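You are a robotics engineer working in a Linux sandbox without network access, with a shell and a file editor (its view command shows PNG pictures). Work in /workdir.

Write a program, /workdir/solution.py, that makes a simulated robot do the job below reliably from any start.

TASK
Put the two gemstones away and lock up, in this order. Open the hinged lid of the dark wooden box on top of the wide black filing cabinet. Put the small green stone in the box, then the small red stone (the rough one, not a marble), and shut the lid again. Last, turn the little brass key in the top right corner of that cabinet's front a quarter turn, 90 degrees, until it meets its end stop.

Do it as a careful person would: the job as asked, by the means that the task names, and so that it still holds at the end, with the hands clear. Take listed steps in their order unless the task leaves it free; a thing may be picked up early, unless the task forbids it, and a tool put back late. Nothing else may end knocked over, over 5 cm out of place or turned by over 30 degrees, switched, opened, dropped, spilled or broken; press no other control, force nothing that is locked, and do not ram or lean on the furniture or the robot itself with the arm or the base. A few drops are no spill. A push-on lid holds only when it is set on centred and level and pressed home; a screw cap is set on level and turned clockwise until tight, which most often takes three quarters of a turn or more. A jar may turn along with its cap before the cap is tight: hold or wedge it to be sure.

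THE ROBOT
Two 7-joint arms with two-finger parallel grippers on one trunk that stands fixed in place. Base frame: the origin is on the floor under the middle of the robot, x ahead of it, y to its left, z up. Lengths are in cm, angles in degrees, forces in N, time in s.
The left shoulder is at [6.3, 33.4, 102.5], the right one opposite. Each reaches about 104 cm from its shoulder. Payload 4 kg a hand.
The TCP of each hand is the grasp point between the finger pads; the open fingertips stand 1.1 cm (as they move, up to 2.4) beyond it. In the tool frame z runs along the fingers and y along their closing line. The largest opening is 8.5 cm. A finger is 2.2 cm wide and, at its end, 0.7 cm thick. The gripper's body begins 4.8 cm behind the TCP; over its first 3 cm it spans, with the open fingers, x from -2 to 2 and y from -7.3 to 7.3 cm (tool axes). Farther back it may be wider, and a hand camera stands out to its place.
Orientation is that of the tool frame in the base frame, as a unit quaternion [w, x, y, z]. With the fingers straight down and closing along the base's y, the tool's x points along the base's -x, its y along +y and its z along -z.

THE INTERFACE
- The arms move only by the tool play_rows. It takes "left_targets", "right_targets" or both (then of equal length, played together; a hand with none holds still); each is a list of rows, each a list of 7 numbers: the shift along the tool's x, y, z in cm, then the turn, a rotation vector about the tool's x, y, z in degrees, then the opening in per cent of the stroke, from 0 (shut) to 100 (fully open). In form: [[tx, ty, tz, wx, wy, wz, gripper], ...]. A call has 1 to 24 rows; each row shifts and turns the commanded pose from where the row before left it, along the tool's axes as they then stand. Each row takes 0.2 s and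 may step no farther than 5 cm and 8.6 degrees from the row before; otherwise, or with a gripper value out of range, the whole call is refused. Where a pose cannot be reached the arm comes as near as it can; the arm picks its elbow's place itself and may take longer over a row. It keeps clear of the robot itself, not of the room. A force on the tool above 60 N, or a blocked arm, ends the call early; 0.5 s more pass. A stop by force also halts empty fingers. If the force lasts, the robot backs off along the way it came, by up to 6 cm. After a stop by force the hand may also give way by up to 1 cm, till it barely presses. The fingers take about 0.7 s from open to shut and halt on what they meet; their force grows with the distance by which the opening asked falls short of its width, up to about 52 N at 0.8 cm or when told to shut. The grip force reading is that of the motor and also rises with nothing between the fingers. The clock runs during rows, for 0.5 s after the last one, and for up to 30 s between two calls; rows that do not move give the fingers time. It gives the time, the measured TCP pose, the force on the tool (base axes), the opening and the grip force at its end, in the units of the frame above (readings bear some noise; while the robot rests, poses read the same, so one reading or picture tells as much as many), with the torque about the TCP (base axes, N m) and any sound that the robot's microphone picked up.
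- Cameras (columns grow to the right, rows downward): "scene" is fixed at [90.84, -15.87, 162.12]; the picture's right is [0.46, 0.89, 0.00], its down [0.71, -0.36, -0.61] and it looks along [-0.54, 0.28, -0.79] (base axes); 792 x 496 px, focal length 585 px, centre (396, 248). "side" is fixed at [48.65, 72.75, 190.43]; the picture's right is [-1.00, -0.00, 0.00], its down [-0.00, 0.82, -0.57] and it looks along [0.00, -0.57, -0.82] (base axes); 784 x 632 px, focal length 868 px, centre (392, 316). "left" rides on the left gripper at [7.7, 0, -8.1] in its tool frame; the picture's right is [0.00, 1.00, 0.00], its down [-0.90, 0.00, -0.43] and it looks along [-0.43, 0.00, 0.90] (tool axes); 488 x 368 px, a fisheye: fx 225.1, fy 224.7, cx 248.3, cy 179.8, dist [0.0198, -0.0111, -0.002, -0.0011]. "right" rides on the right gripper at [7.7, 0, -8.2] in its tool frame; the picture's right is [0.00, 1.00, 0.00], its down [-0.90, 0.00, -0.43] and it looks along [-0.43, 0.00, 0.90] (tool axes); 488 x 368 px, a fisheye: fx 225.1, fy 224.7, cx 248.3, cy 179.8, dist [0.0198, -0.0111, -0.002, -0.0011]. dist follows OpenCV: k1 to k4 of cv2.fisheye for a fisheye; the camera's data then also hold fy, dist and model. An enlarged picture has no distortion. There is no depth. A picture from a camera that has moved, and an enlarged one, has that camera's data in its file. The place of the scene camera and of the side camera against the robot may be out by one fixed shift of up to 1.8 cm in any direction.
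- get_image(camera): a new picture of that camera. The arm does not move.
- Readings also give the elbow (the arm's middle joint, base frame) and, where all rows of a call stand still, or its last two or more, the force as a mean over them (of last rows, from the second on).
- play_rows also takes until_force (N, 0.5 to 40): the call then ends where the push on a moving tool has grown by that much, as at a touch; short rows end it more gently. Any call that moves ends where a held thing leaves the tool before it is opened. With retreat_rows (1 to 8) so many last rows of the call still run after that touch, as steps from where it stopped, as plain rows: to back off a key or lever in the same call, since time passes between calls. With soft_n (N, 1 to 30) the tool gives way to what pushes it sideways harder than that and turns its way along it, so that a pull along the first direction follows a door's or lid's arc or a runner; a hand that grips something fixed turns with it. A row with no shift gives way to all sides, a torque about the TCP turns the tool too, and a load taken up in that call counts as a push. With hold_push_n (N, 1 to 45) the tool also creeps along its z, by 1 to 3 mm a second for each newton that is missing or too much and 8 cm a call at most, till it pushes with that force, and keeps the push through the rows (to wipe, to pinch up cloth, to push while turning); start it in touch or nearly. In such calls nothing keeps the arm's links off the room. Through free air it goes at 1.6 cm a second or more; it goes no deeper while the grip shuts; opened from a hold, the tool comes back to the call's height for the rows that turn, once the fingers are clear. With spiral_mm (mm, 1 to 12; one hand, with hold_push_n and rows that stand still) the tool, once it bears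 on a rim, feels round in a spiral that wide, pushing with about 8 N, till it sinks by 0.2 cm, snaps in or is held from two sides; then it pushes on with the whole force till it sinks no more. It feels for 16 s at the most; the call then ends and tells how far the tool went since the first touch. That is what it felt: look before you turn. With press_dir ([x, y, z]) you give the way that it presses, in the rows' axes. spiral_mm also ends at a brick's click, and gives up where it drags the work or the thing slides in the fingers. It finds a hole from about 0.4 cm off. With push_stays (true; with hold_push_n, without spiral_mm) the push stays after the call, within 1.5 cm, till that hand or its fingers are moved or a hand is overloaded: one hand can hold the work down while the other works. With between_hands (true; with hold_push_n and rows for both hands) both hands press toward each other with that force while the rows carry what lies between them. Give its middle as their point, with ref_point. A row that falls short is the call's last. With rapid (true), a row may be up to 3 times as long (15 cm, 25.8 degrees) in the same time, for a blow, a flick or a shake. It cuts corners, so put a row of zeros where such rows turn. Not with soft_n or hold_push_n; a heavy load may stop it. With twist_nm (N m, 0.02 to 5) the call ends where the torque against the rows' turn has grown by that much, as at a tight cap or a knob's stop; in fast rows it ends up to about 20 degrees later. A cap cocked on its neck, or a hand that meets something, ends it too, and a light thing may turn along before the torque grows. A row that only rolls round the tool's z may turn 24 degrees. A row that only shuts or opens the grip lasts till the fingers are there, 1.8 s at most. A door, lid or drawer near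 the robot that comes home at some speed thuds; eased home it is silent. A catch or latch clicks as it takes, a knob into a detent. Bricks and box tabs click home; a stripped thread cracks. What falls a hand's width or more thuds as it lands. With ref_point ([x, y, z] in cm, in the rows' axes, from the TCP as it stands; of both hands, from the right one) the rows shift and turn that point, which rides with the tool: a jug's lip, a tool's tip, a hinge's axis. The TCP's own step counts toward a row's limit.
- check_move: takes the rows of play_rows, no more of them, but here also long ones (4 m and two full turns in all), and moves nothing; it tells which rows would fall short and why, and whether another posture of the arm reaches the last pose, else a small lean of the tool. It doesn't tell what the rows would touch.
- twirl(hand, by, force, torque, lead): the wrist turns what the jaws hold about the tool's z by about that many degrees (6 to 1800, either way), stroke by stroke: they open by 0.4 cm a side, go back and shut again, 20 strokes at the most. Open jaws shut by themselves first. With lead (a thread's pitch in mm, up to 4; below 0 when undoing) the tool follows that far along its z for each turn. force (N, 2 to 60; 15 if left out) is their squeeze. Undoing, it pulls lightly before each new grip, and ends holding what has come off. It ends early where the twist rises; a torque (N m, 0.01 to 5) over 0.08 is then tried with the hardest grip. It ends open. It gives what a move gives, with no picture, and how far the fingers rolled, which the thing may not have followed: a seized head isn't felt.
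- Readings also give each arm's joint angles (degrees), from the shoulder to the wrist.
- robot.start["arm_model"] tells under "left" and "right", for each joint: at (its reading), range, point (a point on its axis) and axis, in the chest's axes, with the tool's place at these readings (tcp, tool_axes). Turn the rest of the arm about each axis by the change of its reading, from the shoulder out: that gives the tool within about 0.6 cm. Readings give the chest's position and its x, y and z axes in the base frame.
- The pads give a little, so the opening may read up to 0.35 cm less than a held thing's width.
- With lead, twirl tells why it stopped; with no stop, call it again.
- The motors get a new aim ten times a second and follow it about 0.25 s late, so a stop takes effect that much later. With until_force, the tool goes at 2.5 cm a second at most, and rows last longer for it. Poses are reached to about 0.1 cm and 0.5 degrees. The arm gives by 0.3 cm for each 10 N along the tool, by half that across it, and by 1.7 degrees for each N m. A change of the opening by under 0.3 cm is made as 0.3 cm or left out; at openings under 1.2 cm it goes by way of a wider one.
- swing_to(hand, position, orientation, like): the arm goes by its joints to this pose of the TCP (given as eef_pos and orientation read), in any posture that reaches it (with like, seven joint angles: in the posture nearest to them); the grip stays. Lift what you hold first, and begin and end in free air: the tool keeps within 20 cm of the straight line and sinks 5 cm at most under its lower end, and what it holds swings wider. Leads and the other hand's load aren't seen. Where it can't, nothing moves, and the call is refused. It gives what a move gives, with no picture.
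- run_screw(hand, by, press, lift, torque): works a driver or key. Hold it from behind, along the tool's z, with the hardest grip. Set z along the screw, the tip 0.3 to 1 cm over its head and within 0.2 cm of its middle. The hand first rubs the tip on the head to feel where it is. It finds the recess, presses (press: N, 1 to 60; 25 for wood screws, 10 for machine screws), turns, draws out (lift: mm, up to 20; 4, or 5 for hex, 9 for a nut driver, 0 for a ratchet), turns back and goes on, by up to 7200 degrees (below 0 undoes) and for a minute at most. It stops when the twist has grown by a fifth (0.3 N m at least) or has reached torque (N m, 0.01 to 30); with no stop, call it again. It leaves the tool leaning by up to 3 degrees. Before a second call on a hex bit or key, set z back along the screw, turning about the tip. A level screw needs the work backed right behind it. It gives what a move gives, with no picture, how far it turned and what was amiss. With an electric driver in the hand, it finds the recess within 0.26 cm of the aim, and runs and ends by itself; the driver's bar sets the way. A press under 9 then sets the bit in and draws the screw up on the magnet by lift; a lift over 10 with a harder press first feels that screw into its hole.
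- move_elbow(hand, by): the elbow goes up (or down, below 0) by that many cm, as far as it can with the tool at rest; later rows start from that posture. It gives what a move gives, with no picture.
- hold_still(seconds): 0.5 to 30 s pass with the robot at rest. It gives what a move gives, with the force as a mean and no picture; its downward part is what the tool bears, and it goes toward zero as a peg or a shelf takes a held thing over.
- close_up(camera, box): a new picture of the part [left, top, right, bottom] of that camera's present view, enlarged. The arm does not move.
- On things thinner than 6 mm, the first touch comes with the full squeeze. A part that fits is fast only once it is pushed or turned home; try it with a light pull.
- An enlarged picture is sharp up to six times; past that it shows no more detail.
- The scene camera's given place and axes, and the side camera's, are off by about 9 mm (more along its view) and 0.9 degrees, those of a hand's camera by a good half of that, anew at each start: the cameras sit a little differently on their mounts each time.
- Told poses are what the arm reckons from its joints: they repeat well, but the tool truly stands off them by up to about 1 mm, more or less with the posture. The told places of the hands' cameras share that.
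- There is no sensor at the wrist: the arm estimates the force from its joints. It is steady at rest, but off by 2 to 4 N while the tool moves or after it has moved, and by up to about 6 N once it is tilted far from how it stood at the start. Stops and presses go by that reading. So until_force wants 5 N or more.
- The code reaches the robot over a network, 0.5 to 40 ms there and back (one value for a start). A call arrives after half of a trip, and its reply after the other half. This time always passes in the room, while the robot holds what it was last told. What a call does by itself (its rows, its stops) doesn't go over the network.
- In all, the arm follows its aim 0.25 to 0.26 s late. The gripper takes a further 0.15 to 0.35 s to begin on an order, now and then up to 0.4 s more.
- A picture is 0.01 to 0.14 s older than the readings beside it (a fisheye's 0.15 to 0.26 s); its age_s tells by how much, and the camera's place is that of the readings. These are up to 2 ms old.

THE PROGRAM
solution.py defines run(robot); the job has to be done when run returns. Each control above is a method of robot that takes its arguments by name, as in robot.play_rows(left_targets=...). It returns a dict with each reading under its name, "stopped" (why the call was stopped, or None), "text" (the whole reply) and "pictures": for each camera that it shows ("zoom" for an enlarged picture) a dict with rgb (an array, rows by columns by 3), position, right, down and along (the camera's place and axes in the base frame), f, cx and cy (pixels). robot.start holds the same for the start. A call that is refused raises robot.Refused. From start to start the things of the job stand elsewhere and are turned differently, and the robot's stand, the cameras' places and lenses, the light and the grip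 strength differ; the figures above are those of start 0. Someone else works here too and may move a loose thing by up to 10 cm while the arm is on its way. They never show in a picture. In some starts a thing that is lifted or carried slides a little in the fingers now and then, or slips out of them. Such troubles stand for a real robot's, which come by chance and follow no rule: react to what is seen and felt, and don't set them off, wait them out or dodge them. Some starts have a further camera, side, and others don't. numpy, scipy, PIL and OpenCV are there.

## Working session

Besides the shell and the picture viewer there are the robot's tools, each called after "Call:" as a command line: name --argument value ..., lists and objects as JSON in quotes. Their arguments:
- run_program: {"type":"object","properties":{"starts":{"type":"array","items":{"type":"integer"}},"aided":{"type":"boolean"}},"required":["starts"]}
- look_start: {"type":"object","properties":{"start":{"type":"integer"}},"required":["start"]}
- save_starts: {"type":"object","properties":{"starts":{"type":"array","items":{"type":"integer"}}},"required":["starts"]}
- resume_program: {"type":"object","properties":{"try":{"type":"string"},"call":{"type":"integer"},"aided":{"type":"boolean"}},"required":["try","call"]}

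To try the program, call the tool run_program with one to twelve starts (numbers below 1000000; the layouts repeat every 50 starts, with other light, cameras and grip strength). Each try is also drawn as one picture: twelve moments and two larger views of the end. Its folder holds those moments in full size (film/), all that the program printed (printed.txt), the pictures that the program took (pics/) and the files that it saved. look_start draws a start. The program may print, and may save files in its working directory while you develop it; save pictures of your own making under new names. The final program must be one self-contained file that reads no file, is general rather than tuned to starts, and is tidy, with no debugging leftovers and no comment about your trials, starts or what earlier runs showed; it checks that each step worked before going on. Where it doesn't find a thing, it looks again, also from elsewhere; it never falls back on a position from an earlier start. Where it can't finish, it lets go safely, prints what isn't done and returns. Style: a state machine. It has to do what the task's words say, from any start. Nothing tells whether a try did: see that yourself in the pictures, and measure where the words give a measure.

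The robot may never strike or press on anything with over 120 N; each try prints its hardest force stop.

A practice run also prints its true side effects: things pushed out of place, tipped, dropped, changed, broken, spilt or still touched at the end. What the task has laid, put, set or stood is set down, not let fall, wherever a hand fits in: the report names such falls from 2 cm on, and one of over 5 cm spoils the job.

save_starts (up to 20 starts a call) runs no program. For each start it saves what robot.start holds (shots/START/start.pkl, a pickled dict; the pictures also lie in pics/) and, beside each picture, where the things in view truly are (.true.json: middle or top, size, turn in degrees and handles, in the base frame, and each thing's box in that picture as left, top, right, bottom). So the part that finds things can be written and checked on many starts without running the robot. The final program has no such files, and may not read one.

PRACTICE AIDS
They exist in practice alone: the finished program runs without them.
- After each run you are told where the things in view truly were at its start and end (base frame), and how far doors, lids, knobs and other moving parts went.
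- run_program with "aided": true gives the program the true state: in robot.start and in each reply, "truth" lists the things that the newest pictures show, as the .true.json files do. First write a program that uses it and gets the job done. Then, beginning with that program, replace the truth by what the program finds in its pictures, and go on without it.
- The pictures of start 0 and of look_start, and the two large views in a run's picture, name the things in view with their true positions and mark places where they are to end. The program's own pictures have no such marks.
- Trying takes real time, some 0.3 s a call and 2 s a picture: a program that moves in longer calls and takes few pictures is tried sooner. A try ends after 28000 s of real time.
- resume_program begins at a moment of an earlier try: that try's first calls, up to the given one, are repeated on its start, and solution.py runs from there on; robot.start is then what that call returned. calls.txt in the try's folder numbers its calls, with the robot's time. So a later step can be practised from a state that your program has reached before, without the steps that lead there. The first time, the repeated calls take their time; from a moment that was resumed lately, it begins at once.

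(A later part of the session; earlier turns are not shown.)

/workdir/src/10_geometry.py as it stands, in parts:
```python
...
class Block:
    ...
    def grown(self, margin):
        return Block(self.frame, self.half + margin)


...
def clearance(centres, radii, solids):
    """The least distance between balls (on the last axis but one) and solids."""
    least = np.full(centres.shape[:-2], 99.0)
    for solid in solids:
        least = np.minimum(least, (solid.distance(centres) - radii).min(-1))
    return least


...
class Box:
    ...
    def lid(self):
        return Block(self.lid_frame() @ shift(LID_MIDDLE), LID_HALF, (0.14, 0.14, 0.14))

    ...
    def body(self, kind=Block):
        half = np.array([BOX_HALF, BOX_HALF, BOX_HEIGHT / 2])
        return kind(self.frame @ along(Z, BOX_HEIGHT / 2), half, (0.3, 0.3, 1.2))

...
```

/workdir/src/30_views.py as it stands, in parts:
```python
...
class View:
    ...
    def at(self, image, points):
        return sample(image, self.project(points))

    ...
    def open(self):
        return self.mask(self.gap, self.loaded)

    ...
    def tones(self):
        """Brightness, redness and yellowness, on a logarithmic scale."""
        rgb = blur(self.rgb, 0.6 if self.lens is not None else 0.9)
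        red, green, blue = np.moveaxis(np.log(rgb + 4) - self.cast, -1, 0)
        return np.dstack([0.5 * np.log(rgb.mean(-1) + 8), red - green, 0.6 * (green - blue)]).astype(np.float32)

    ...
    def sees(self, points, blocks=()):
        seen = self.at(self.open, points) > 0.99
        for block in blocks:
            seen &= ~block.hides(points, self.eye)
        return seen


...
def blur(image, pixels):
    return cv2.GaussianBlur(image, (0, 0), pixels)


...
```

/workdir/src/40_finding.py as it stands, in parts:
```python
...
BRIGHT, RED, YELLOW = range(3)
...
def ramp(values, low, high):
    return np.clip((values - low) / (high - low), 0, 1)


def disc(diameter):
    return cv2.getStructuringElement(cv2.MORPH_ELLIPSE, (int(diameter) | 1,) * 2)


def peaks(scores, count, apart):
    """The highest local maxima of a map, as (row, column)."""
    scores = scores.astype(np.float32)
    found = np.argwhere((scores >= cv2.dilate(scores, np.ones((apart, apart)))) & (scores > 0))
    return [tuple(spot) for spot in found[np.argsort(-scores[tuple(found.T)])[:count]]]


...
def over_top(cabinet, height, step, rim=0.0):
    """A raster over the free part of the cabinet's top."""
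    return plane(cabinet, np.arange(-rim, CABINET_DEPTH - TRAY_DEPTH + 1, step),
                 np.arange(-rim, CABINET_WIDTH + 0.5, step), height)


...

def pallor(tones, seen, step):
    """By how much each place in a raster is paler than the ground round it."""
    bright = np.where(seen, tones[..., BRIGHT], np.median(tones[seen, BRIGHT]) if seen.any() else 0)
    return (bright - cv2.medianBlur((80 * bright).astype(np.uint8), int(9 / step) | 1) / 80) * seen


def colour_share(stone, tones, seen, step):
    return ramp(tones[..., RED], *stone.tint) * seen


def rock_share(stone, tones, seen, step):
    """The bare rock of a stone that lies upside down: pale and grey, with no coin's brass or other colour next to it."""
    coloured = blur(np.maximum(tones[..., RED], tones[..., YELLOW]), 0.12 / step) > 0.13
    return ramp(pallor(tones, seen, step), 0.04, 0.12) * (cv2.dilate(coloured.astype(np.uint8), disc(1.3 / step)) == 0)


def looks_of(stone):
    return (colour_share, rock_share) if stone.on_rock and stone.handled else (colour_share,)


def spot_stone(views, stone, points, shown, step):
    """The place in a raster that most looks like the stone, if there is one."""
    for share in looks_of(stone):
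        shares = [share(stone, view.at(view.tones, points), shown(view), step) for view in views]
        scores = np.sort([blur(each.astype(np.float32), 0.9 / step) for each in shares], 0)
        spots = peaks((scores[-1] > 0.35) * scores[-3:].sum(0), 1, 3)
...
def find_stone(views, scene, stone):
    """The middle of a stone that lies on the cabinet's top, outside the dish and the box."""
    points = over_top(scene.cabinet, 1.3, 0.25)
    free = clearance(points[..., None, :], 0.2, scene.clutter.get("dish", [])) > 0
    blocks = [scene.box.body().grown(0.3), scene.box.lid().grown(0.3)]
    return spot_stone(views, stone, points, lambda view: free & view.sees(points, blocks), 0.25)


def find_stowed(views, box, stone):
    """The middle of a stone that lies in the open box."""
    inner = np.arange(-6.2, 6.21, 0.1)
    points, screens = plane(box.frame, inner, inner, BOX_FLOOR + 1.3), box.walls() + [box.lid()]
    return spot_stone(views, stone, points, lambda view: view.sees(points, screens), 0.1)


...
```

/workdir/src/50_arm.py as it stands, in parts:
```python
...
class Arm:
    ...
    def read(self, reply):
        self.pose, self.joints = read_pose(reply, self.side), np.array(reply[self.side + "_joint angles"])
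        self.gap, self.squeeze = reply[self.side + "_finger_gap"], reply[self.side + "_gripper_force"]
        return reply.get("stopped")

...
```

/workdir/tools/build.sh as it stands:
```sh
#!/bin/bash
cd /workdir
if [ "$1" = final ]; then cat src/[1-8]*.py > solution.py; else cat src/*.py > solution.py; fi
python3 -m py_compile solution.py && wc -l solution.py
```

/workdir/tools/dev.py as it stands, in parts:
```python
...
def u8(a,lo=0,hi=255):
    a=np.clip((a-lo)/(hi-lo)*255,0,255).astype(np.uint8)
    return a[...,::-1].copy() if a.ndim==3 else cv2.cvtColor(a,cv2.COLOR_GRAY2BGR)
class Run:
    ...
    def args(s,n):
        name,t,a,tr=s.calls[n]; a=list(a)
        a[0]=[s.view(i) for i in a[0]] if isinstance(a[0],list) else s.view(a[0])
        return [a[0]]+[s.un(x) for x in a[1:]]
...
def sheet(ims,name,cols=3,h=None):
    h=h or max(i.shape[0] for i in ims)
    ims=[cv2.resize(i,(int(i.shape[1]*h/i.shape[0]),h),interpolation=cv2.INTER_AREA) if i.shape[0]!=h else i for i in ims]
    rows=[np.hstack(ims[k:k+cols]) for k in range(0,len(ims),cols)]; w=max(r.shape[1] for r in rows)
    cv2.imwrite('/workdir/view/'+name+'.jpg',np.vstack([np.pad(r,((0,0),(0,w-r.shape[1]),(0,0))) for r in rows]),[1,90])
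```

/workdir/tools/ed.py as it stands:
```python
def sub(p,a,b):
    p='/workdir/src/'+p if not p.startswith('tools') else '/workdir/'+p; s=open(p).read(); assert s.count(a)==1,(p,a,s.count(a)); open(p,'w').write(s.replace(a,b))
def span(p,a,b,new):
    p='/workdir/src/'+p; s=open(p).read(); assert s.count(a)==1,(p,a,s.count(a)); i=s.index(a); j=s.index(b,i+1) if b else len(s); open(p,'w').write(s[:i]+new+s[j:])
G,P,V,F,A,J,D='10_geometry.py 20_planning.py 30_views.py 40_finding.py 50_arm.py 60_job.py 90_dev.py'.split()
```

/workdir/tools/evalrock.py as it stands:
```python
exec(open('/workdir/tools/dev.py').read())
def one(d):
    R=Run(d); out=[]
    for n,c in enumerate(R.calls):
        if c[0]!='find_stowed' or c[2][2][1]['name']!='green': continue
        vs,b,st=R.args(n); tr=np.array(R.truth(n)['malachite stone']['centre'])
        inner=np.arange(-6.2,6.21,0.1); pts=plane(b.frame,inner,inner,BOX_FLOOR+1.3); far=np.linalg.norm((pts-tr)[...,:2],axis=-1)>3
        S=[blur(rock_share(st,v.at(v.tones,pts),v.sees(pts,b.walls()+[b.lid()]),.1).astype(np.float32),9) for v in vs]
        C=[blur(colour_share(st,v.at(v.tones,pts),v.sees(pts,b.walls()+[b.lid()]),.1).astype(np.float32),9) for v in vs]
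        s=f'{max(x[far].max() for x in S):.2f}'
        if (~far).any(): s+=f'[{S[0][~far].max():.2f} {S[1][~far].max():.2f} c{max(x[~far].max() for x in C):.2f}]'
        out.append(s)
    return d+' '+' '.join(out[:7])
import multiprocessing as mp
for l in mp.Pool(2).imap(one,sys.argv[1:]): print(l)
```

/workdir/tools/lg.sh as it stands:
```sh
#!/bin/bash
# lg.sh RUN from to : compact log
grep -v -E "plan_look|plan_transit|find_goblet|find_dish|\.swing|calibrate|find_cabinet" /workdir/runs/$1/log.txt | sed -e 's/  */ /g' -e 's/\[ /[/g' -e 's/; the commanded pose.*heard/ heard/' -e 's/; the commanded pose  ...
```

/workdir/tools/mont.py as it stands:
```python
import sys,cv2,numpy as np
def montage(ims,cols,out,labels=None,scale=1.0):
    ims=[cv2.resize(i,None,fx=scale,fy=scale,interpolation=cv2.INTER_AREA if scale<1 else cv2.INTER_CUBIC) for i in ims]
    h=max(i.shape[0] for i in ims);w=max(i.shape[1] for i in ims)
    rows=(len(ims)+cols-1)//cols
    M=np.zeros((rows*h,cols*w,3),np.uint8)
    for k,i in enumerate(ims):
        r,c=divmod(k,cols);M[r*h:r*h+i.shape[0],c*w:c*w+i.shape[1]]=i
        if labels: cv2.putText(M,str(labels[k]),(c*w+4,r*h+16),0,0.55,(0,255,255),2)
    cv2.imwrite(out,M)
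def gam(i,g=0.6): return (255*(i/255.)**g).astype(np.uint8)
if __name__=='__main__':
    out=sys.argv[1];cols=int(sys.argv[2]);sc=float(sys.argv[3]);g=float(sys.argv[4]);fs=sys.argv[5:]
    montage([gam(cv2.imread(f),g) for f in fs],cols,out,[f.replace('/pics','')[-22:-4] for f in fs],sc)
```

View /workdir/view/a.jpg

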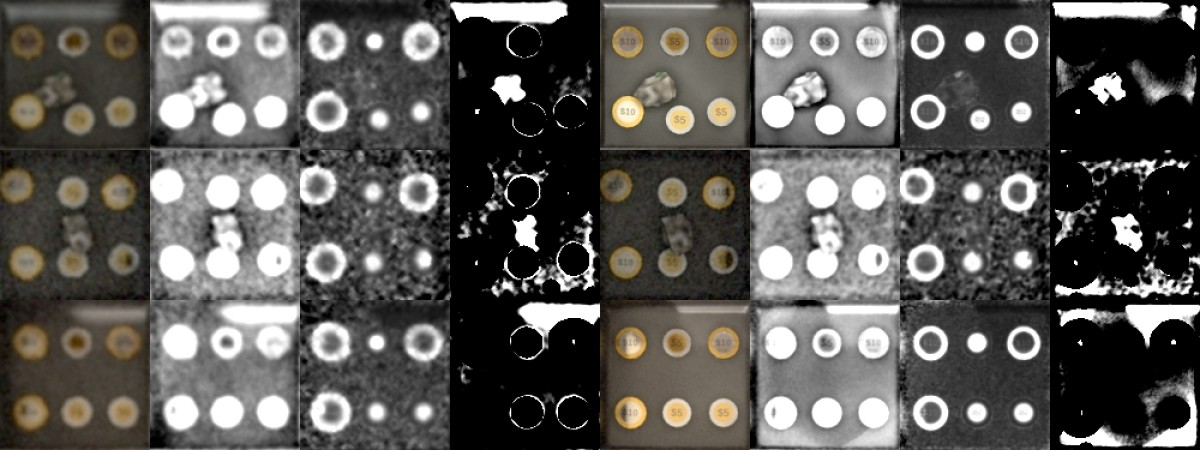

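```bash
cd /workdir; cat > /tmp/e.py <<'EOF'
exec(open('/workdir/tools/ed.py').read())
span(F,"def pallor(","def looks_of(",'''def colour_share(stone, tones, seen, step):
    return ramp(tones[..., RED], *stone.tint) * seen


def rock_share(stone, tones, seen, step):
    """The bare rock of a stone that lies upside down: a pale grey patch of its size, with no brass next to it."""
    def opened(image, width, height, rim):
        shape = cv2.getStructuringElement(cv2.MORPH_ELLIPSE, (int(width / step) | 1, int(height / step) | 1))
        return cv2.morphologyEx(image, cv2.MORPH_OPEN, shape, borderValue=rim)

    bright = tones[..., BRIGHT]
    coloured = blur(np.maximum(tones[..., RED], tones[..., YELLOW]), 0.12 / step) > 0.13
    grey = seen & (cv2.dilate(coloured.astype(np.uint8), disc(1.3 / step)) == 0)
    bright = np.where(grey, bright, np.median(bright[grey]) if grey.any() else 0).astype(np.float32)
    ground = np.maximum(opened(bright, 4.5, 0, 9), opened(bright, 0, 4.5, 9))
    return cv2.dilate(opened(ramp(bright - ground, 0.05, 0.12), 1.0, 1.0, 0), disc(0.5 / step))


''')
EOF
python3 /tmp/e.py; python3 tools/evalrock.py $(ls runs | grep -E '^01[12]_')
```

```text
011_start10 0.00 0.00[0.00 0.00 c0.67] 0.00[0.00 0.00 c0.68] 0.00[0.00 0.00 c0.67]
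011_start11 0.00 0.00 0.00[0.00 0.00 c0.64] 0.00[0.00 0.00 c0.64]
011_start12 0.00 0.00 0.00[0.00 0.00 c0.67] 0.00[0.00 0.00 c0.67]
011_start13 0.00 0.00[0.00 0.00 c0.63] 0.00[0.00 0.00 c0.66]
011_start15 0.00 0.00[0.00 0.00 c0.61] 0.00[0.00 0.00 c0.64]
011_start2 0.00 0.00[0.00 0.00 c0.62] 0.00[0.00 0.00 c0.64]
011_start6 0.00 0.00[0.00 0.00 c0.01] 0.00[0.00 0.00 c0.02] 0.00[0.00 0.00 c0.01] 0.00[0.00 0.00 c0.02] 0.00[0.00 0.00 c0.01]
011_start9 0.00 0.00[0.00 0.00 c0.71] 0.00[0.00 0.00 c0.73] 0.00[0.00 0.00 c0.70]
012_start18 0.00 0.00[0.00 0.00 c0.66] 0.00[0.00 0.00 c0.66]
012_start19 0.00 0.00[0.00 0.00 c0.68] 0.00[0.00 0.00 c0.58]
012_start23 0.00 0.00[0.00 0.00 c0.59] 0.00[0.00 0.00 c0.61]
012_start25 0.00 0.00[0.00 0.00 c0.60] 0.00[0.00 0.00 c0.57]
012_start26 0.00 0.00[0.00 0.00 c0.68] 0.00[0.00 0.00 c0.71]
012_start28 0.00 0.00[0.00 0.00 c0.66] 0.00[0.00 0.00 c0.63]
012_start3 0.00 0.00[0.00 0.00 c0.03] 0.00[0.00 0.00 c0.02] 0.00[0.00 0.00 c0.02] 0.00[0.00 0.00 c0.04] 0.00[0.00 0.00 c0.04]
012_start5 0.00 0.00 0.00[0.00 0.00 c0.70] 0.00[0.00 0.00 c0.59] 0.00[0.00 0.00 c0.54]
```

```bash
cd /workdir; cat > /tmp/e.py <<'EOF'
exec(open('/workdir/tools/ed.py').read())
span(F,"def rock_share(","def looks_of(",'''def rock_share(stone, tones, seen, step):
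    """The bare rock of a stone that lies upside down: a pale grey patch of its size, with no brass next to it."""
    coloured = blur(np.maximum(tones[..., RED], tones[..., YELLOW]), 0.12 / step) > 0.13
    grey = seen & (cv2.dilate(coloured.astype(np.uint8), disc(1.3 / step)) == 0)
    bright = np.where(grey, tones[..., BRIGHT], np.median(tones[grey, BRIGHT]) if grey.any() else 0)
    rod = np.ones((1, int(4.5 / step)))
    ground = np.maximum(opened(bright, rod), opened(bright, rod.T))
    return cv2.dilate(opened(ramp(bright - ground, 0.05, 0.12), disc(1.0 / step)), disc(0.5 / step))


''')
sub(F,"def peaks(scores",'''def opened(image, shape):
    return cv2.morphologyEx(image.astype(np.float32), cv2.MORPH_OPEN, shape)


def peaks(scores''')
EOF
python3 /tmp/e.py; python3 tools/evalrock.py $(ls runs | grep -E '^01[12]_')
```

```text
011_start10 0.00 0.41[0.03 0.03 c0.67] 0.52[0.09 0.01 c0.68] 0.30[0.31 0.56 c0.67]
011_start11 0.80 0.76 0.79[0.20 0.33 c0.64] 0.76[0.62 0.36 c0.64]
011_start12 0.63 0.64 0.70[0.68 0.74 c0.67] 0.56[0.65 0.63 c0.67]
011_start13 0.71 0.52[0.03 0.00 c0.63] 0.38[0.02 0.38 c0.66]
011_start15 0.69 0.72[0.00 0.00 c0.61] 0.53[0.03 0.01 c0.64]
011_start2 0.83 0.73[0.37 0.23 c0.62] 0.54[0.00 0.00 c0.64]
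011_start6 0.43 0.52[0.65 0.72 c0.01] 0.34[0.65 0.77 c0.02] 0.61[0.43 0.74 c0.01] 0.63[0.67 0.52 c0.02] 0.60[0.71 0.73 c0.01]
011_start9 0.72 0.45[0.68 0.61 c0.71] 0.47[0.64 0.41 c0.73] 0.56[0.69 0.64 c0.70]
012_start18 0.47 0.42[0.65 0.56 c0.66] 0.34[0.75 0.46 c0.66]
012_start19 0.74 0.49[0.00 0.03 c0.68] 0.64[0.12 0.08 c0.58]
012_start23 0.37 0.22[0.09 0.00 c0.59] 0.68[0.00 0.00 c0.61]
012_start25 0.62 0.36[0.19 0.28 c0.60] 0.57[0.15 0.35 c0.57]
012_start26 0.27 0.20[0.00 0.51 c0.68] 0.58[0.11 0.00 c0.71]
012_start28 0.52 0.15[0.45 0.00 c0.66] 0.54[0.58 0.01 c0.63]
012_start3 0.00 0.17[0.71 0.64 c0.03] 0.08[0.67 0.59 c0.02] 0.09[0.65 0.59 c0.02] 0.54[0.59 0.57 c0.04] 0.36[0.68 0.57 c0.04]
012_start5 0.49 0.73 0.31[0.36 0.00 c0.70] 0.54[0.00 0.01 c0.59] 0.48[0.04 0.09 c0.54]
```

```bash
cd /workdir; cat > /tmp/e.py <<'EOF'
exec(open('/workdir/tools/ed.py').read())
span(F,"def rock_share(","def looks_of(",'''def rock_share(stone, tones, seen, step):
    """The bare rock of a stone that lies upside down: mottled grey, with no brass or other colour next to it."""
    coloured = blur(np.maximum(tones[..., RED], tones[..., YELLOW]), 0.12 / step) > 0.13
    grey = cv2.erode((seen & ~coloured).astype(np.uint8), disc(1.9 / step), borderValue=0)
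    down, across = np.gradient(blur(tones[..., BRIGHT], 0.13 / step), step) * grey
    a, b, c = (blur(product, 0.45 / step) for product in (down * down, down * across, across * across))
    mottling = np.sqrt(np.maximum((a + c) / 2 - np.hypot((a - c) / 2, b), 0))
    return ramp(mottling, LO, HI)


''')
EOF
python3 /tmp/e.py; sed -i 's/^def one(d):/LO,HI=eval(os.environ.get("R","0,1"))\ndef one(d):/; s/:.2f}/:.3f}/g' tools/evalrock.py; python3 tools/evalrock.py $(ls runs | grep -E '^01[12]_') | sed 's/ c0....//g'
```

```text
011_start10 0.043 0.056[0.040 0.090] 0.054[0.048 0.081] 0.063[0.067 0.092]
011_start11 0.060 0.065 0.054[0.050 0.042] 0.057[0.028 0.048]
011_start12 0.056 0.071 0.080[0.140 0.152] 0.085[0.104 0.056]
011_start13 0.055 0.057[0.058 0.070] 0.060[0.061 0.058]
011_start15 0.055 0.053[0.034 0.023] 0.048[0.036 0.029]
011_start2 0.062 0.066[0.066 0.047] 0.056[0.036 0.037]
011_start6 0.064 0.096[0.160 0.230] 0.084[0.165 0.185] 0.086[0.081 0.220] 0.100[0.164 0.204] 0.097[0.221 0.197]
011_start9 0.063 0.072[0.129 0.128] 0.068[0.103 0.127] 0.076[0.133 0.133]
012_start18 0.035 0.091[0.187 0.251] 0.096[0.155 0.197]
012_start19 0.070 0.081[0.077 0.040] 0.027[0.025 0.022]
012_start23 0.036 0.037[0.036 0.028] 0.035[0.035 0.020]
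012_start25 0.074 0.045[0.046 0.031] 0.045[0.038 0.025]
012_start26 0.075 0.039[0.039 0.032] 0.043[0.051 0.019]
012_start28 0.065 0.047[0.084 0.043] 0.040[0.069 0.035]
012_start3 0.047 0.048[0.180 0.225] 0.057[0.204 0.233] 0.049[0.195 0.229] 0.055[0.140 0.225] 0.054[0.195 0.231]
012_start5 0.042 0.053 0.058[0.076 0.053] 0.046[0.014 0.012] 0.044[0.015 0.009]
```

```bash
cd /workdir; sed -i 's/ramp(mottling, LO, HI)/ramp(mottling, 0.08, 0.2)/' src/40_finding.py;  python3 tools/evalrock.py 011_start6 012_start3 012_start18 011_start12| sed 's/ c0....//g'; cat > /tmp/e.py <<'EOF'
exec(open('/workdir/tools/ed.py').read())
sub(F,'''    blocks = [scene.box.body().grown(0.3), scene.box.lid().grown(0.3)]
''','''    blocks = [scene.box.body().grown(0.3), scene.box.lid().grown(0.3), *scene.clutter.get("goblet", [])]
''')
EOF
python3 /tmp/e.py; cat > /tmp/v.py <<'EOF'
exec(open('/workdir/tools/dev.py').read())
ims=[]
for d in ('012_start3','011_start6','012_start25','011_start12','011_start10','012_start18'):
    R=Run(d); ns=[n for n,c in enumerate(R.calls) if c[0]=='find_stone' and len(c[2][0])>1]
    vs,sc,st=R.args(ns[-1])
    pts=over_top(sc.cabinet,1.3,.25); free=clearance(pts[...,None,:],.2,sc.clutter.get('dish',[]))>0
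    blocks=[sc.box.body().grown(.3),sc.box.lid().grown(.3),*sc.clutter['goblet']]
    for v in vs[:2]:
        seen=free&v.sees(pts,blocks); t=v.at(v.tones,pts)
        im=u8(255*(v.at(v.rgb,pts)/200).clip(0,1)**.6); im[~seen]//=2
        ims+=[im,u8(blur(rock_share(st,t,seen,.25).astype(np.float32),3.6),0,1)]
sheet(ims,'a',6)
EOF
python3 /tmp/v.py
```

```text
011_start6 0.008 0.198[0.596 0.846] 0.174[0.624 0.751] 0.201[0.169 0.835] 0.234[0.630 0.744] 0.226[0.838 0.801]
012_start3 0.016 0.097[0.730 0.819] 0.113[0.772 0.825] 0.106[0.751 0.820] 0.095[0.468 0.798] 0.100[0.722 0.803]
012_start18 0.000 0.216[0.604 0.735] 0.238[0.604 0.560]
011_start12 0.050 0.106 0.160[0.509 0.581] 0.207[0.300 0.020]
```

View /workdir/view/a.jpg

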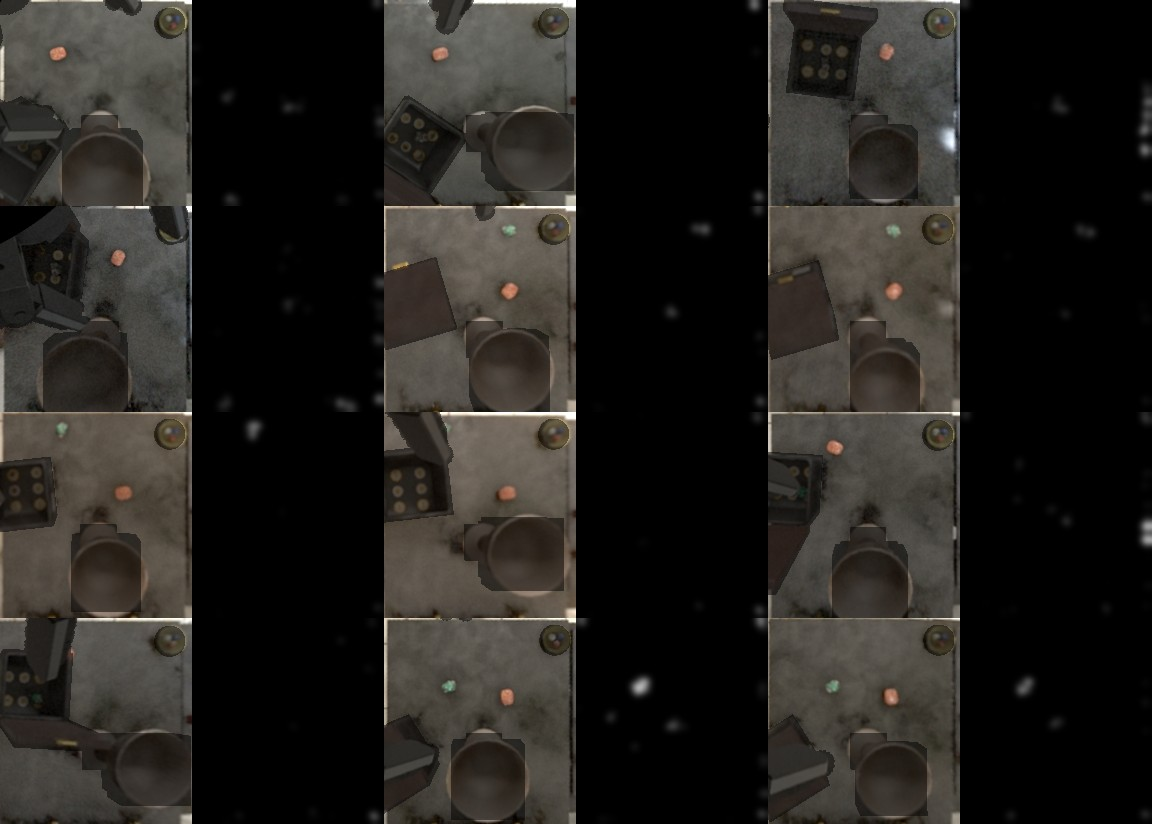

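```bash
cd /workdir; cat > /tmp/e.py <<'EOF'
exec(open('/workdir/tools/ed.py').read())
sub(F,'''def looks_of(stone):
    return (colour_share, rock_share) if stone.on_rock and stone.handled else (colour_share,)


def spot_stone(views, stone, points, shown, step):
    """The place in a raster that most looks like the stone, if there is one."""
    for share in looks_of(stone):
''','''def spot_stone(views, stone, points, shown, step, upturned):
    """The place in a raster that most looks like the stone, if there is one; upturned is how to tell its rock."""
    for share in [colour_share] + [upturned] * (stone.on_rock and stone.handled and upturned is not None):
''')
sub(F,"view.sees(points, blocks), 0.25)","view.sees(points, blocks), 0.25, None)")
sub(F,"view.sees(points, screens), 0.1)","view.sees(points, screens), 0.1, rock_share)")
sub(F,', *scene.clutter.get("goblet", [])]\n    return spot',']\n    return spot')
EOF
python3 /tmp/e.py; tools/build.sh; python3 -c "import solution"
```

```text
2103 solution.py
```

Call:
run_program --starts '[14,53,55,68,52,32,35,76]' --aided true

```text
start 14: the program ran to its end; ended at 281 s after 187 calls; force stops 0; side effects: keepsake box was pushed out of place; picture: runs/013_start14/film.png
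truly, at the start (base frame, cm): keepsake box lid middle [85.6, -10.0, 82.8], turned to -0.0 degrees (shut 0.0, open 100.0); malachite stone middle [57.8, 9.5, 72.9], turned 6.0 degrees; keepsake box middle [85.6, -10.0, 77.0], turned 96.0 degrees; jasper stone middle [62.8, 6.7, 72.9], turned -82.0 degrees; filing cabinet key middle [53.9, -13.5, 70.1], turned to -0.0 degrees (shut 0.0, open 90.0)
truly, at the end (base frame, cm): keepsake box lid middle [69.1, -11.4, 89.0], turned to 97.2 degrees (shut 0.0, open 100.0); malachite stone middle [80.0, -12.1, 73.7], turned 23.0 degrees; keepsake box middle [77.6, -10.5, 77.0], turned 96.0 degrees; jasper stone middle [85.4, -0.2, 72.9], turned 131.0 degrees; filing cabinet key middle [53.9, -13.5, 70.1], turned to -0.0 degrees (shut 0.0, open 90.0)
truly, parts that move: keepsake box lid turns from 0 (shut) to 100 (open) degrees: -0 at the start, -0 to 97.4 on the way, 97.2 at the end; filing cabinet key turns from 0 (shut) to 90 (open) degrees: -0 at the start, -0 to -0 on the way, -0 at the end; wide filing cabinet upper drawer slides from 0 (shut) to 496 (open) mm: 0 at the start, 0 to 0 on the way, 0 at the end
stow_stone: the right arm was stopped on its way (stopped (right hand): the held thing left the tool; the commanded pose is now the measured one)
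stow_stone: the right arm was stopped on its way (stopped (right hand): the held thing left the tool; the commanded pose is now the measured one)
pick_stone: neither arm can get there
pick_stone: neither arm can get there
pick_stone: neither arm can get there
pick_stone: neither arm can get there
pick_stone: neither arm can get there
Not done: the red stone is not in the box; the lid is not shut; the box is not back in its place; the key is not turned

start 53: the program ran to its end; ended at 63 s after 55 calls; force stops 0; side effects: none; picture: runs/013_start53/film.png
truly, at the start (base frame, cm): keepsake box lid middle [90.3, -10.8, 82.8], turned to -0.0 degrees (shut 0.0, open 100.0); malachite stone middle [60.5, 0.5, 72.9], turned 66.0 degrees; keepsake box middle [90.3, -10.8, 77.0], turned -124.0 degrees; jasper stone middle [69.5, -3.7, 72.9], turned -73.0 degrees; filing cabinet key middle [53.9, -13.5, 70.1], turned to -0.0 degrees (shut 0.0, open 90.0)
truly, at the end (base frame, cm): keepsake box lid middle [90.3, -10.8, 82.8], turned to -0.0 degrees (shut 0.0, open 100.0); malachite stone middle [60.5, 0.5, 72.9], turned 66.0 degrees; keepsake box middle [90.3, -10.8, 77.0], turned -124.0 degrees; jasper stone middle [69.5, -3.7, 72.9], turned -73.0 degrees; filing cabinet key middle [53.9, -13.5, 70.1], turned to -0.0 degrees (shut 0.0, open 90.0)
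truly, parts that move: keepsake box lid turns from 0 (shut) to 100 (open) degrees: -0 at the start, -0 to -0 on the way, -0 at the end; filing cabinet key turns from 0 (shut) to 90 (open) degrees: -0 at the start, -0 to -0 on the way, -0 at the end
prepare: the left camera does not see the fingers clearly
prepare: the left camera does not see the fingers clearly
prepare: the left camera does not see the fingers clearly
prepare: the left camera does not see the fingers clearly
prepare: the left camera does not see the fingers clearly
Not done: the green stone is not in the box; the red stone is not in the box; the key is not turned

start 55: the program ran to its end; ended at 403 s after 247 calls; force stops 0; side effects: none; picture: runs/013_start55/film.png
truly, at the start (base frame, cm): keepsake box lid middle [90.7, -10.4, 82.8], turned to -0.0 degrees (shut 0.0, open 100.0); malachite stone middle [65.7, 10.7, 72.9], turned 22.0 degrees; keepsake box middle [90.7, -10.4, 77.0], turned 172.0 degrees; jasper stone middle [58.4, 2.6, 72.9], turned 46.0 degrees; filing cabinet key middle [48.9, -13.5, 70.1], turned to -0.0 degrees (shut 0.0, open 90.0); marble middle [55.9, 24.0, 73.2], turned 0.0 degrees; marble middle [55.9, 26.0, 73.2], turned 0.0 degrees; marble middle [57.7, 25.0, 73.2], turned 0.0 degrees; small dish middle [56.5, 25.0, 72.9], turned 0.0 degrees
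truly, at the end (base frame, cm): keepsake box lid middle [89.1, -10.2, 82.8], turned to -0.0 degrees (shut 0.0, open 100.0); malachite stone middle [92.4, -9.8, 73.7], turned 20.0 degrees; keepsake box middle [89.1, -10.2, 77.0], turned 172.0 degrees; jasper stone middle [89.8, -8.1, 74.0], turned 134.0 degrees; filing cabinet key middle [48.9, -13.5, 70.1], turned to 90.0 degrees (shut 0.0, open 90.0)
truly, parts that move: keepsake box lid turns from 0 (shut) to 100 (open) degrees: -0 at the start, -0 to 96.7 on the way, -0 at the end; filing cabinet key turns from 0 (shut) to 90 (open) degrees: -0 at the start, -0 to 90 on the way, 90 at the end; fan speed dial turns from 0 (shut) to 120 (open) degrees: -0 at the start, -0 to -0 on the way, -0 at the end; wide filing cabinet upper drawer slides from 0 (shut) to 496 (open) mm: 0 at the start, 0 to 0 on the way, 0 at the end; narrow filing cabinet top drawer slides from 0 (shut) to 368 (open) mm: 0 at the start, 0 to 0 on the way, 0 at the end
inspect: the box is not where it was
pick_stone: the green stone is not where it was
Done.

start 68: the program ran to its end; ended at 326 s after 199 calls; force stops 0; side effects: none; picture: runs/013_start68/film.png
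truly, at the start (base frame, cm): keepsake box lid middle [87.3, -10.5, 82.8], turned to -0.0 degrees (shut 0.0, open 100.0); malachite stone middle [68.3, -1.8, 72.9], turned -71.0 degrees; keepsake box middle [87.3, -10.5, 77.0], turned -178.0 degrees; jasper stone middle [70.9, 12.8, 72.9], turned -174.0 degrees; filing cabinet key middle [48.9, -13.5, 70.1], turned to -0.0 degrees (shut 0.0, open 90.0)
truly, at the end (base frame, cm): keepsake box lid middle [86.3, -10.4, 82.8], turned to -0.0 degrees (shut 0.0, open 100.0); malachite stone middle [90.8, -9.1, 73.8], turned 25.0 degrees; keepsake box middle [86.3, -10.4, 77.0], turned -178.0 degrees; jasper stone middle [87.9, -12.0, 73.6], turned -111.0 degrees; filing cabinet key middle [48.9, -13.5, 70.1], turned to 90.0 degrees (shut 0.0, open 90.0)
truly, parts that move: keepsake box lid turns from 0 (shut) to 100 (open) degrees: -0 at the start, -0 to 97.5 on the way, -0 at the end; filing cabinet key turns from 0 (shut) to 90 (open) degrees: -0 at the start, -0 to 90 on the way, 90 at the end; wide filing cabinet upper drawer slides from 0 (shut) to 496 (open) mm: 0 at the start, 0 to 0 on the way, 0 at the end
Done.

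start 52: the program ran to its end; ended at 264 s after 180 calls; force stops 0; side effects: malachite on the floor; picture: runs/013_start52/film.png
truly, at the start (base frame, cm): keepsake box lid middle [57.1, -5.4, 82.8], turned to -0.0 degrees (shut 0.0, open 100.0); malachite stone middle [57.2, 4.6, 72.9], turned 2.0 degrees; keepsake box middle [57.1, -5.4, 77.0], turned -178.0 degrees; jasper stone middle [69.3, -1.7, 72.9], turned 0.0 degrees; filing cabinet key middle [48.9, -13.5, 70.1], turned to -0.0 degrees (shut 0.0, open 90.0); marble middle [55.9, 24.0, 73.2], turned 0.0 degrees; marble middle [55.9, 26.0, 73.2], turned 0.0 degrees; marble middle [57.7, 25.0, 73.2], turned 0.0 degrees; small dish middle [56.5, 25.0, 72.9], turned 0.0 degrees
truly, at the end (base frame, cm): keepsake box lid middle [57.4, -13.9, 89.0], turned to 96.7 degrees (shut 0.0, open 100.0); malachite stone middle [18.5, 47.5, 0.9], turned 111.0 degrees; keepsake box middle [57.1, -5.4, 77.0], turned -178.0 degrees; jasper stone middle [69.3, -1.7, 72.9], turned 0.0 degrees; filing cabinet key middle [48.9, -13.5, 70.1], turned to -0.0 degrees (shut 0.0, open 90.0)
truly, parts that move: keepsake box lid turns from 0 (shut) to 100 (open) degrees: -0 at the start, -0 to 96.7 on the way, 96.7 at the end; filing cabinet key turns from 0 (shut) to 90 (open) degrees: -0 at the start, -0 to -0 on the way, -0 at the end; wide filing cabinet upper drawer slides from 0 (shut) to 496 (open) mm: 0 at the start, 0 to 0 on the way, 0 at the end
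stow_stone: the right arm was stopped on its way (stopped (right hand): the held thing left the tool; the commanded pose is now the measured one)
locate_stone: the green stone is not in sight
locate_stone: the green stone is not in sight
locate_stone: the green stone is not in sight
locate_stone: the green stone is not in sight
locate_stone: the green stone is not in sight
Not done: the green stone is not in the box; the red stone is not in the box; the lid is not shut; the key is not turned

start 32: the program ran to its end; ended at 340 s after 207 calls; force stops 0; side effects: none; picture: runs/013_start32/film.png
truly, at the start (base frame, cm): keepsake box lid middle [69.2, -15.5, 82.8], turned to -0.0 degrees (shut 0.0, open 100.0); malachite stone middle [54.5, -6.4, 72.9], turned 83.0 degrees; keepsake box middle [69.2, -15.5, 77.0], turned -27.0 degrees; jasper stone middle [89.1, 15.2, 72.9], turned 69.0 degrees; filing cabinet key middle [48.9, -18.5, 70.1], turned to -0.0 degrees (shut 0.0, open 90.0)
truly, at the end (base frame, cm): keepsake box lid middle [69.2, -15.5, 82.8], turned to -0.0 degrees (shut 0.0, open 100.0); malachite stone middle [70.9, -18.3, 73.8], turned 95.0 degrees; keepsake box middle [69.3, -15.5, 77.0], turned -27.0 degrees; jasper stone middle [71.2, -14.4, 73.7], turned 0.0 degrees; filing cabinet key middle [48.9, -18.5, 70.1], turned to 90.0 degrees (shut 0.0, open 90.0)
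truly, parts that move: keepsake box lid turns from 0 (shut) to 100 (open) degrees: -0 at the start, -0 to 97.8 on the way, -0 at the end; filing cabinet key turns from 0 (shut) to 90 (open) degrees: -0 at the start, -0 to 90 on the way, 90 at the end; wide filing cabinet upper drawer slides from 0 (shut) to 496 (open) mm: 0 at the start, 0 to 0 on the way, 0 at the end; narrow filing cabinet top drawer slides from 0 (shut) to 368 (open) mm: 0 at the start, 0 to 0 on the way, 0 at the end
pick_stone: the red stone is not where it was
Done.

start 35: the program ran to its end; ended at 292 s after 173 calls; force stops 0; side effects: none; picture: runs/013_start35/film.png
truly, at the start (base frame, cm): keepsake box lid middle [86.0, -12.0, 82.8], turned to -0.0 degrees (shut 0.0, open 100.0); malachite stone middle [70.4, 20.2, 72.9], turned 179.0 degrees; keepsake box middle [86.0, -12.0, 77.0], turned 175.0 degrees; jasper stone middle [74.4, -7.5, 72.9], turned -154.0 degrees; filing cabinet key middle [48.9, -13.5, 70.1], turned to -0.0 degrees (shut 0.0, open 90.0)
truly, at the end (base frame, cm): keepsake box lid middle [85.9, -12.1, 82.8], turned to -0.0 degrees (shut 0.0, open 100.0); malachite stone middle [89.3, -10.7, 73.8], turned -148.0 degrees; keepsake box middle [85.9, -12.1, 77.0], turned 176.0 degrees; jasper stone middle [89.3, -13.0, 74.2], turned -160.0 degrees; filing cabinet key middle [48.9, -13.5, 70.1], turned to 90.0 degrees (shut 0.0, open 90.0)
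truly, parts that move: keepsake box lid turns from 0 (shut) to 100 (open) degrees: -0 at the start, -0 to 97.5 on the way, -0 at the end; filing cabinet key turns from 0 (shut) to 90 (open) degrees: -0 at the start, -0 to 90 on the way, 90 at the end; wide filing cabinet upper drawer slides from 0 (shut) to 496 (open) mm: 0 at the start, 0 to 0 on the way, 0 at the end; narrow filing cabinet top drawer slides from 0 (shut) to 368 (open) mm: 0 at the start, 0 to 0 on the way, 0 at the end
Done.

start 76: the program ran to its end; ended at 364 s after 212 calls; force stops 0; side effects: none; picture: runs/013_start76/film.png
truly, at the start (base frame, cm): keepsake box lid middle [81.9, -9.5, 82.8], turned to -0.0 degrees (shut 0.0, open 100.0); malachite stone middle [59.8, -1.1, 72.9], turned -12.0 degrees; keepsake box middle [81.9, -9.5, 77.0], turned 91.0 degrees; jasper stone middle [69.9, 14.0, 72.9], turned -49.0 degrees; filing cabinet key middle [53.9, -13.5, 70.1], turned to -0.0 degrees (shut 0.0, open 90.0); marble middle [60.9, 24.0, 73.2], turned 0.0 degrees; marble middle [60.9, 26.0, 73.2], turned 0.0 degrees
truly, at the end (base frame, cm): keepsake box lid middle [80.7, -9.3, 82.8], turned to -0.0 degrees (shut 0.0, open 100.0); malachite stone middle [83.3, -6.4, 73.8], turned 28.0 degrees; keepsake box middle [80.6, -9.3, 77.0], turned 90.0 degrees; jasper stone middle [80.8, -8.9, 73.6], turned -51.0 degrees; filing cabinet key middle [53.9, -13.5, 70.1], turned to 90.0 degrees (shut 0.0, open 90.0)
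truly, parts that move: keepsake box lid turns from 0 (shut) to 100 (open) degrees: -0 at the start, -0 to 97.1 on the way, -0 at the end; filing cabinet key turns from 0 (shut) to 90 (open) degrees: -0 at the start, -0 to 90 on the way, 90 at the end; wide filing cabinet upper drawer slides from 0 (shut) to 496 (open) mm: 0 at the start, 0 to 0 on the way, 0 at the end
inspect: the box is not where it was
Done.
```

```bash
cd /workdir; wc -l src/*.py; ls tools runs
```

```text
   444 src/10_geometry.py
   437 src/20_planning.py
   201 src/30_views.py
   382 src/40_finding.py
   138 src/50_arm.py
   405 src/60_job.py
    96 src/90_dev.py
  2103 total
runs:
003_start4
004_start4
005_start16
005_start4
006_start1
007_start32
007_start5
008_start0
008_start103
008_start118
008_start132
008_start52
008_start64
008_start69
008_start78
009_start0
009_start4
010_start1
010_start2
010_start3
010_start4
010_start5
010_start6
010_start7
010_start8
011_start10
011_start11
011_start12
011_start13
011_start15
011_start2
011_start6
011_start9
012_start18
012_start19
012_start23
012_start25
012_start26
012_start28
012_start3
012_start5
013_start14
013_start32
013_start35
013_start52
013_start53
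013_start55
013_start68
013_start76
mounts.pkl

tools:
base.py
boxdims.py
build.sh
classes.py
dev.py
e1.py
e2.py
e3.py
e4.py
e5.py
e6.py
ed.py
evalbox.py
evalfind.py
evalkey.py
evalrock.py
evalseq.py
evalstone.py
focal.py
handeye.py
handy.py
keydims.py
keytest.py
kin.py
lg.sh
lids.py
mont.py
par.sh
plantest.py
scores.py
sep.py
slidetest.py
summ.py
tr.sh
util.py
vis.py
```

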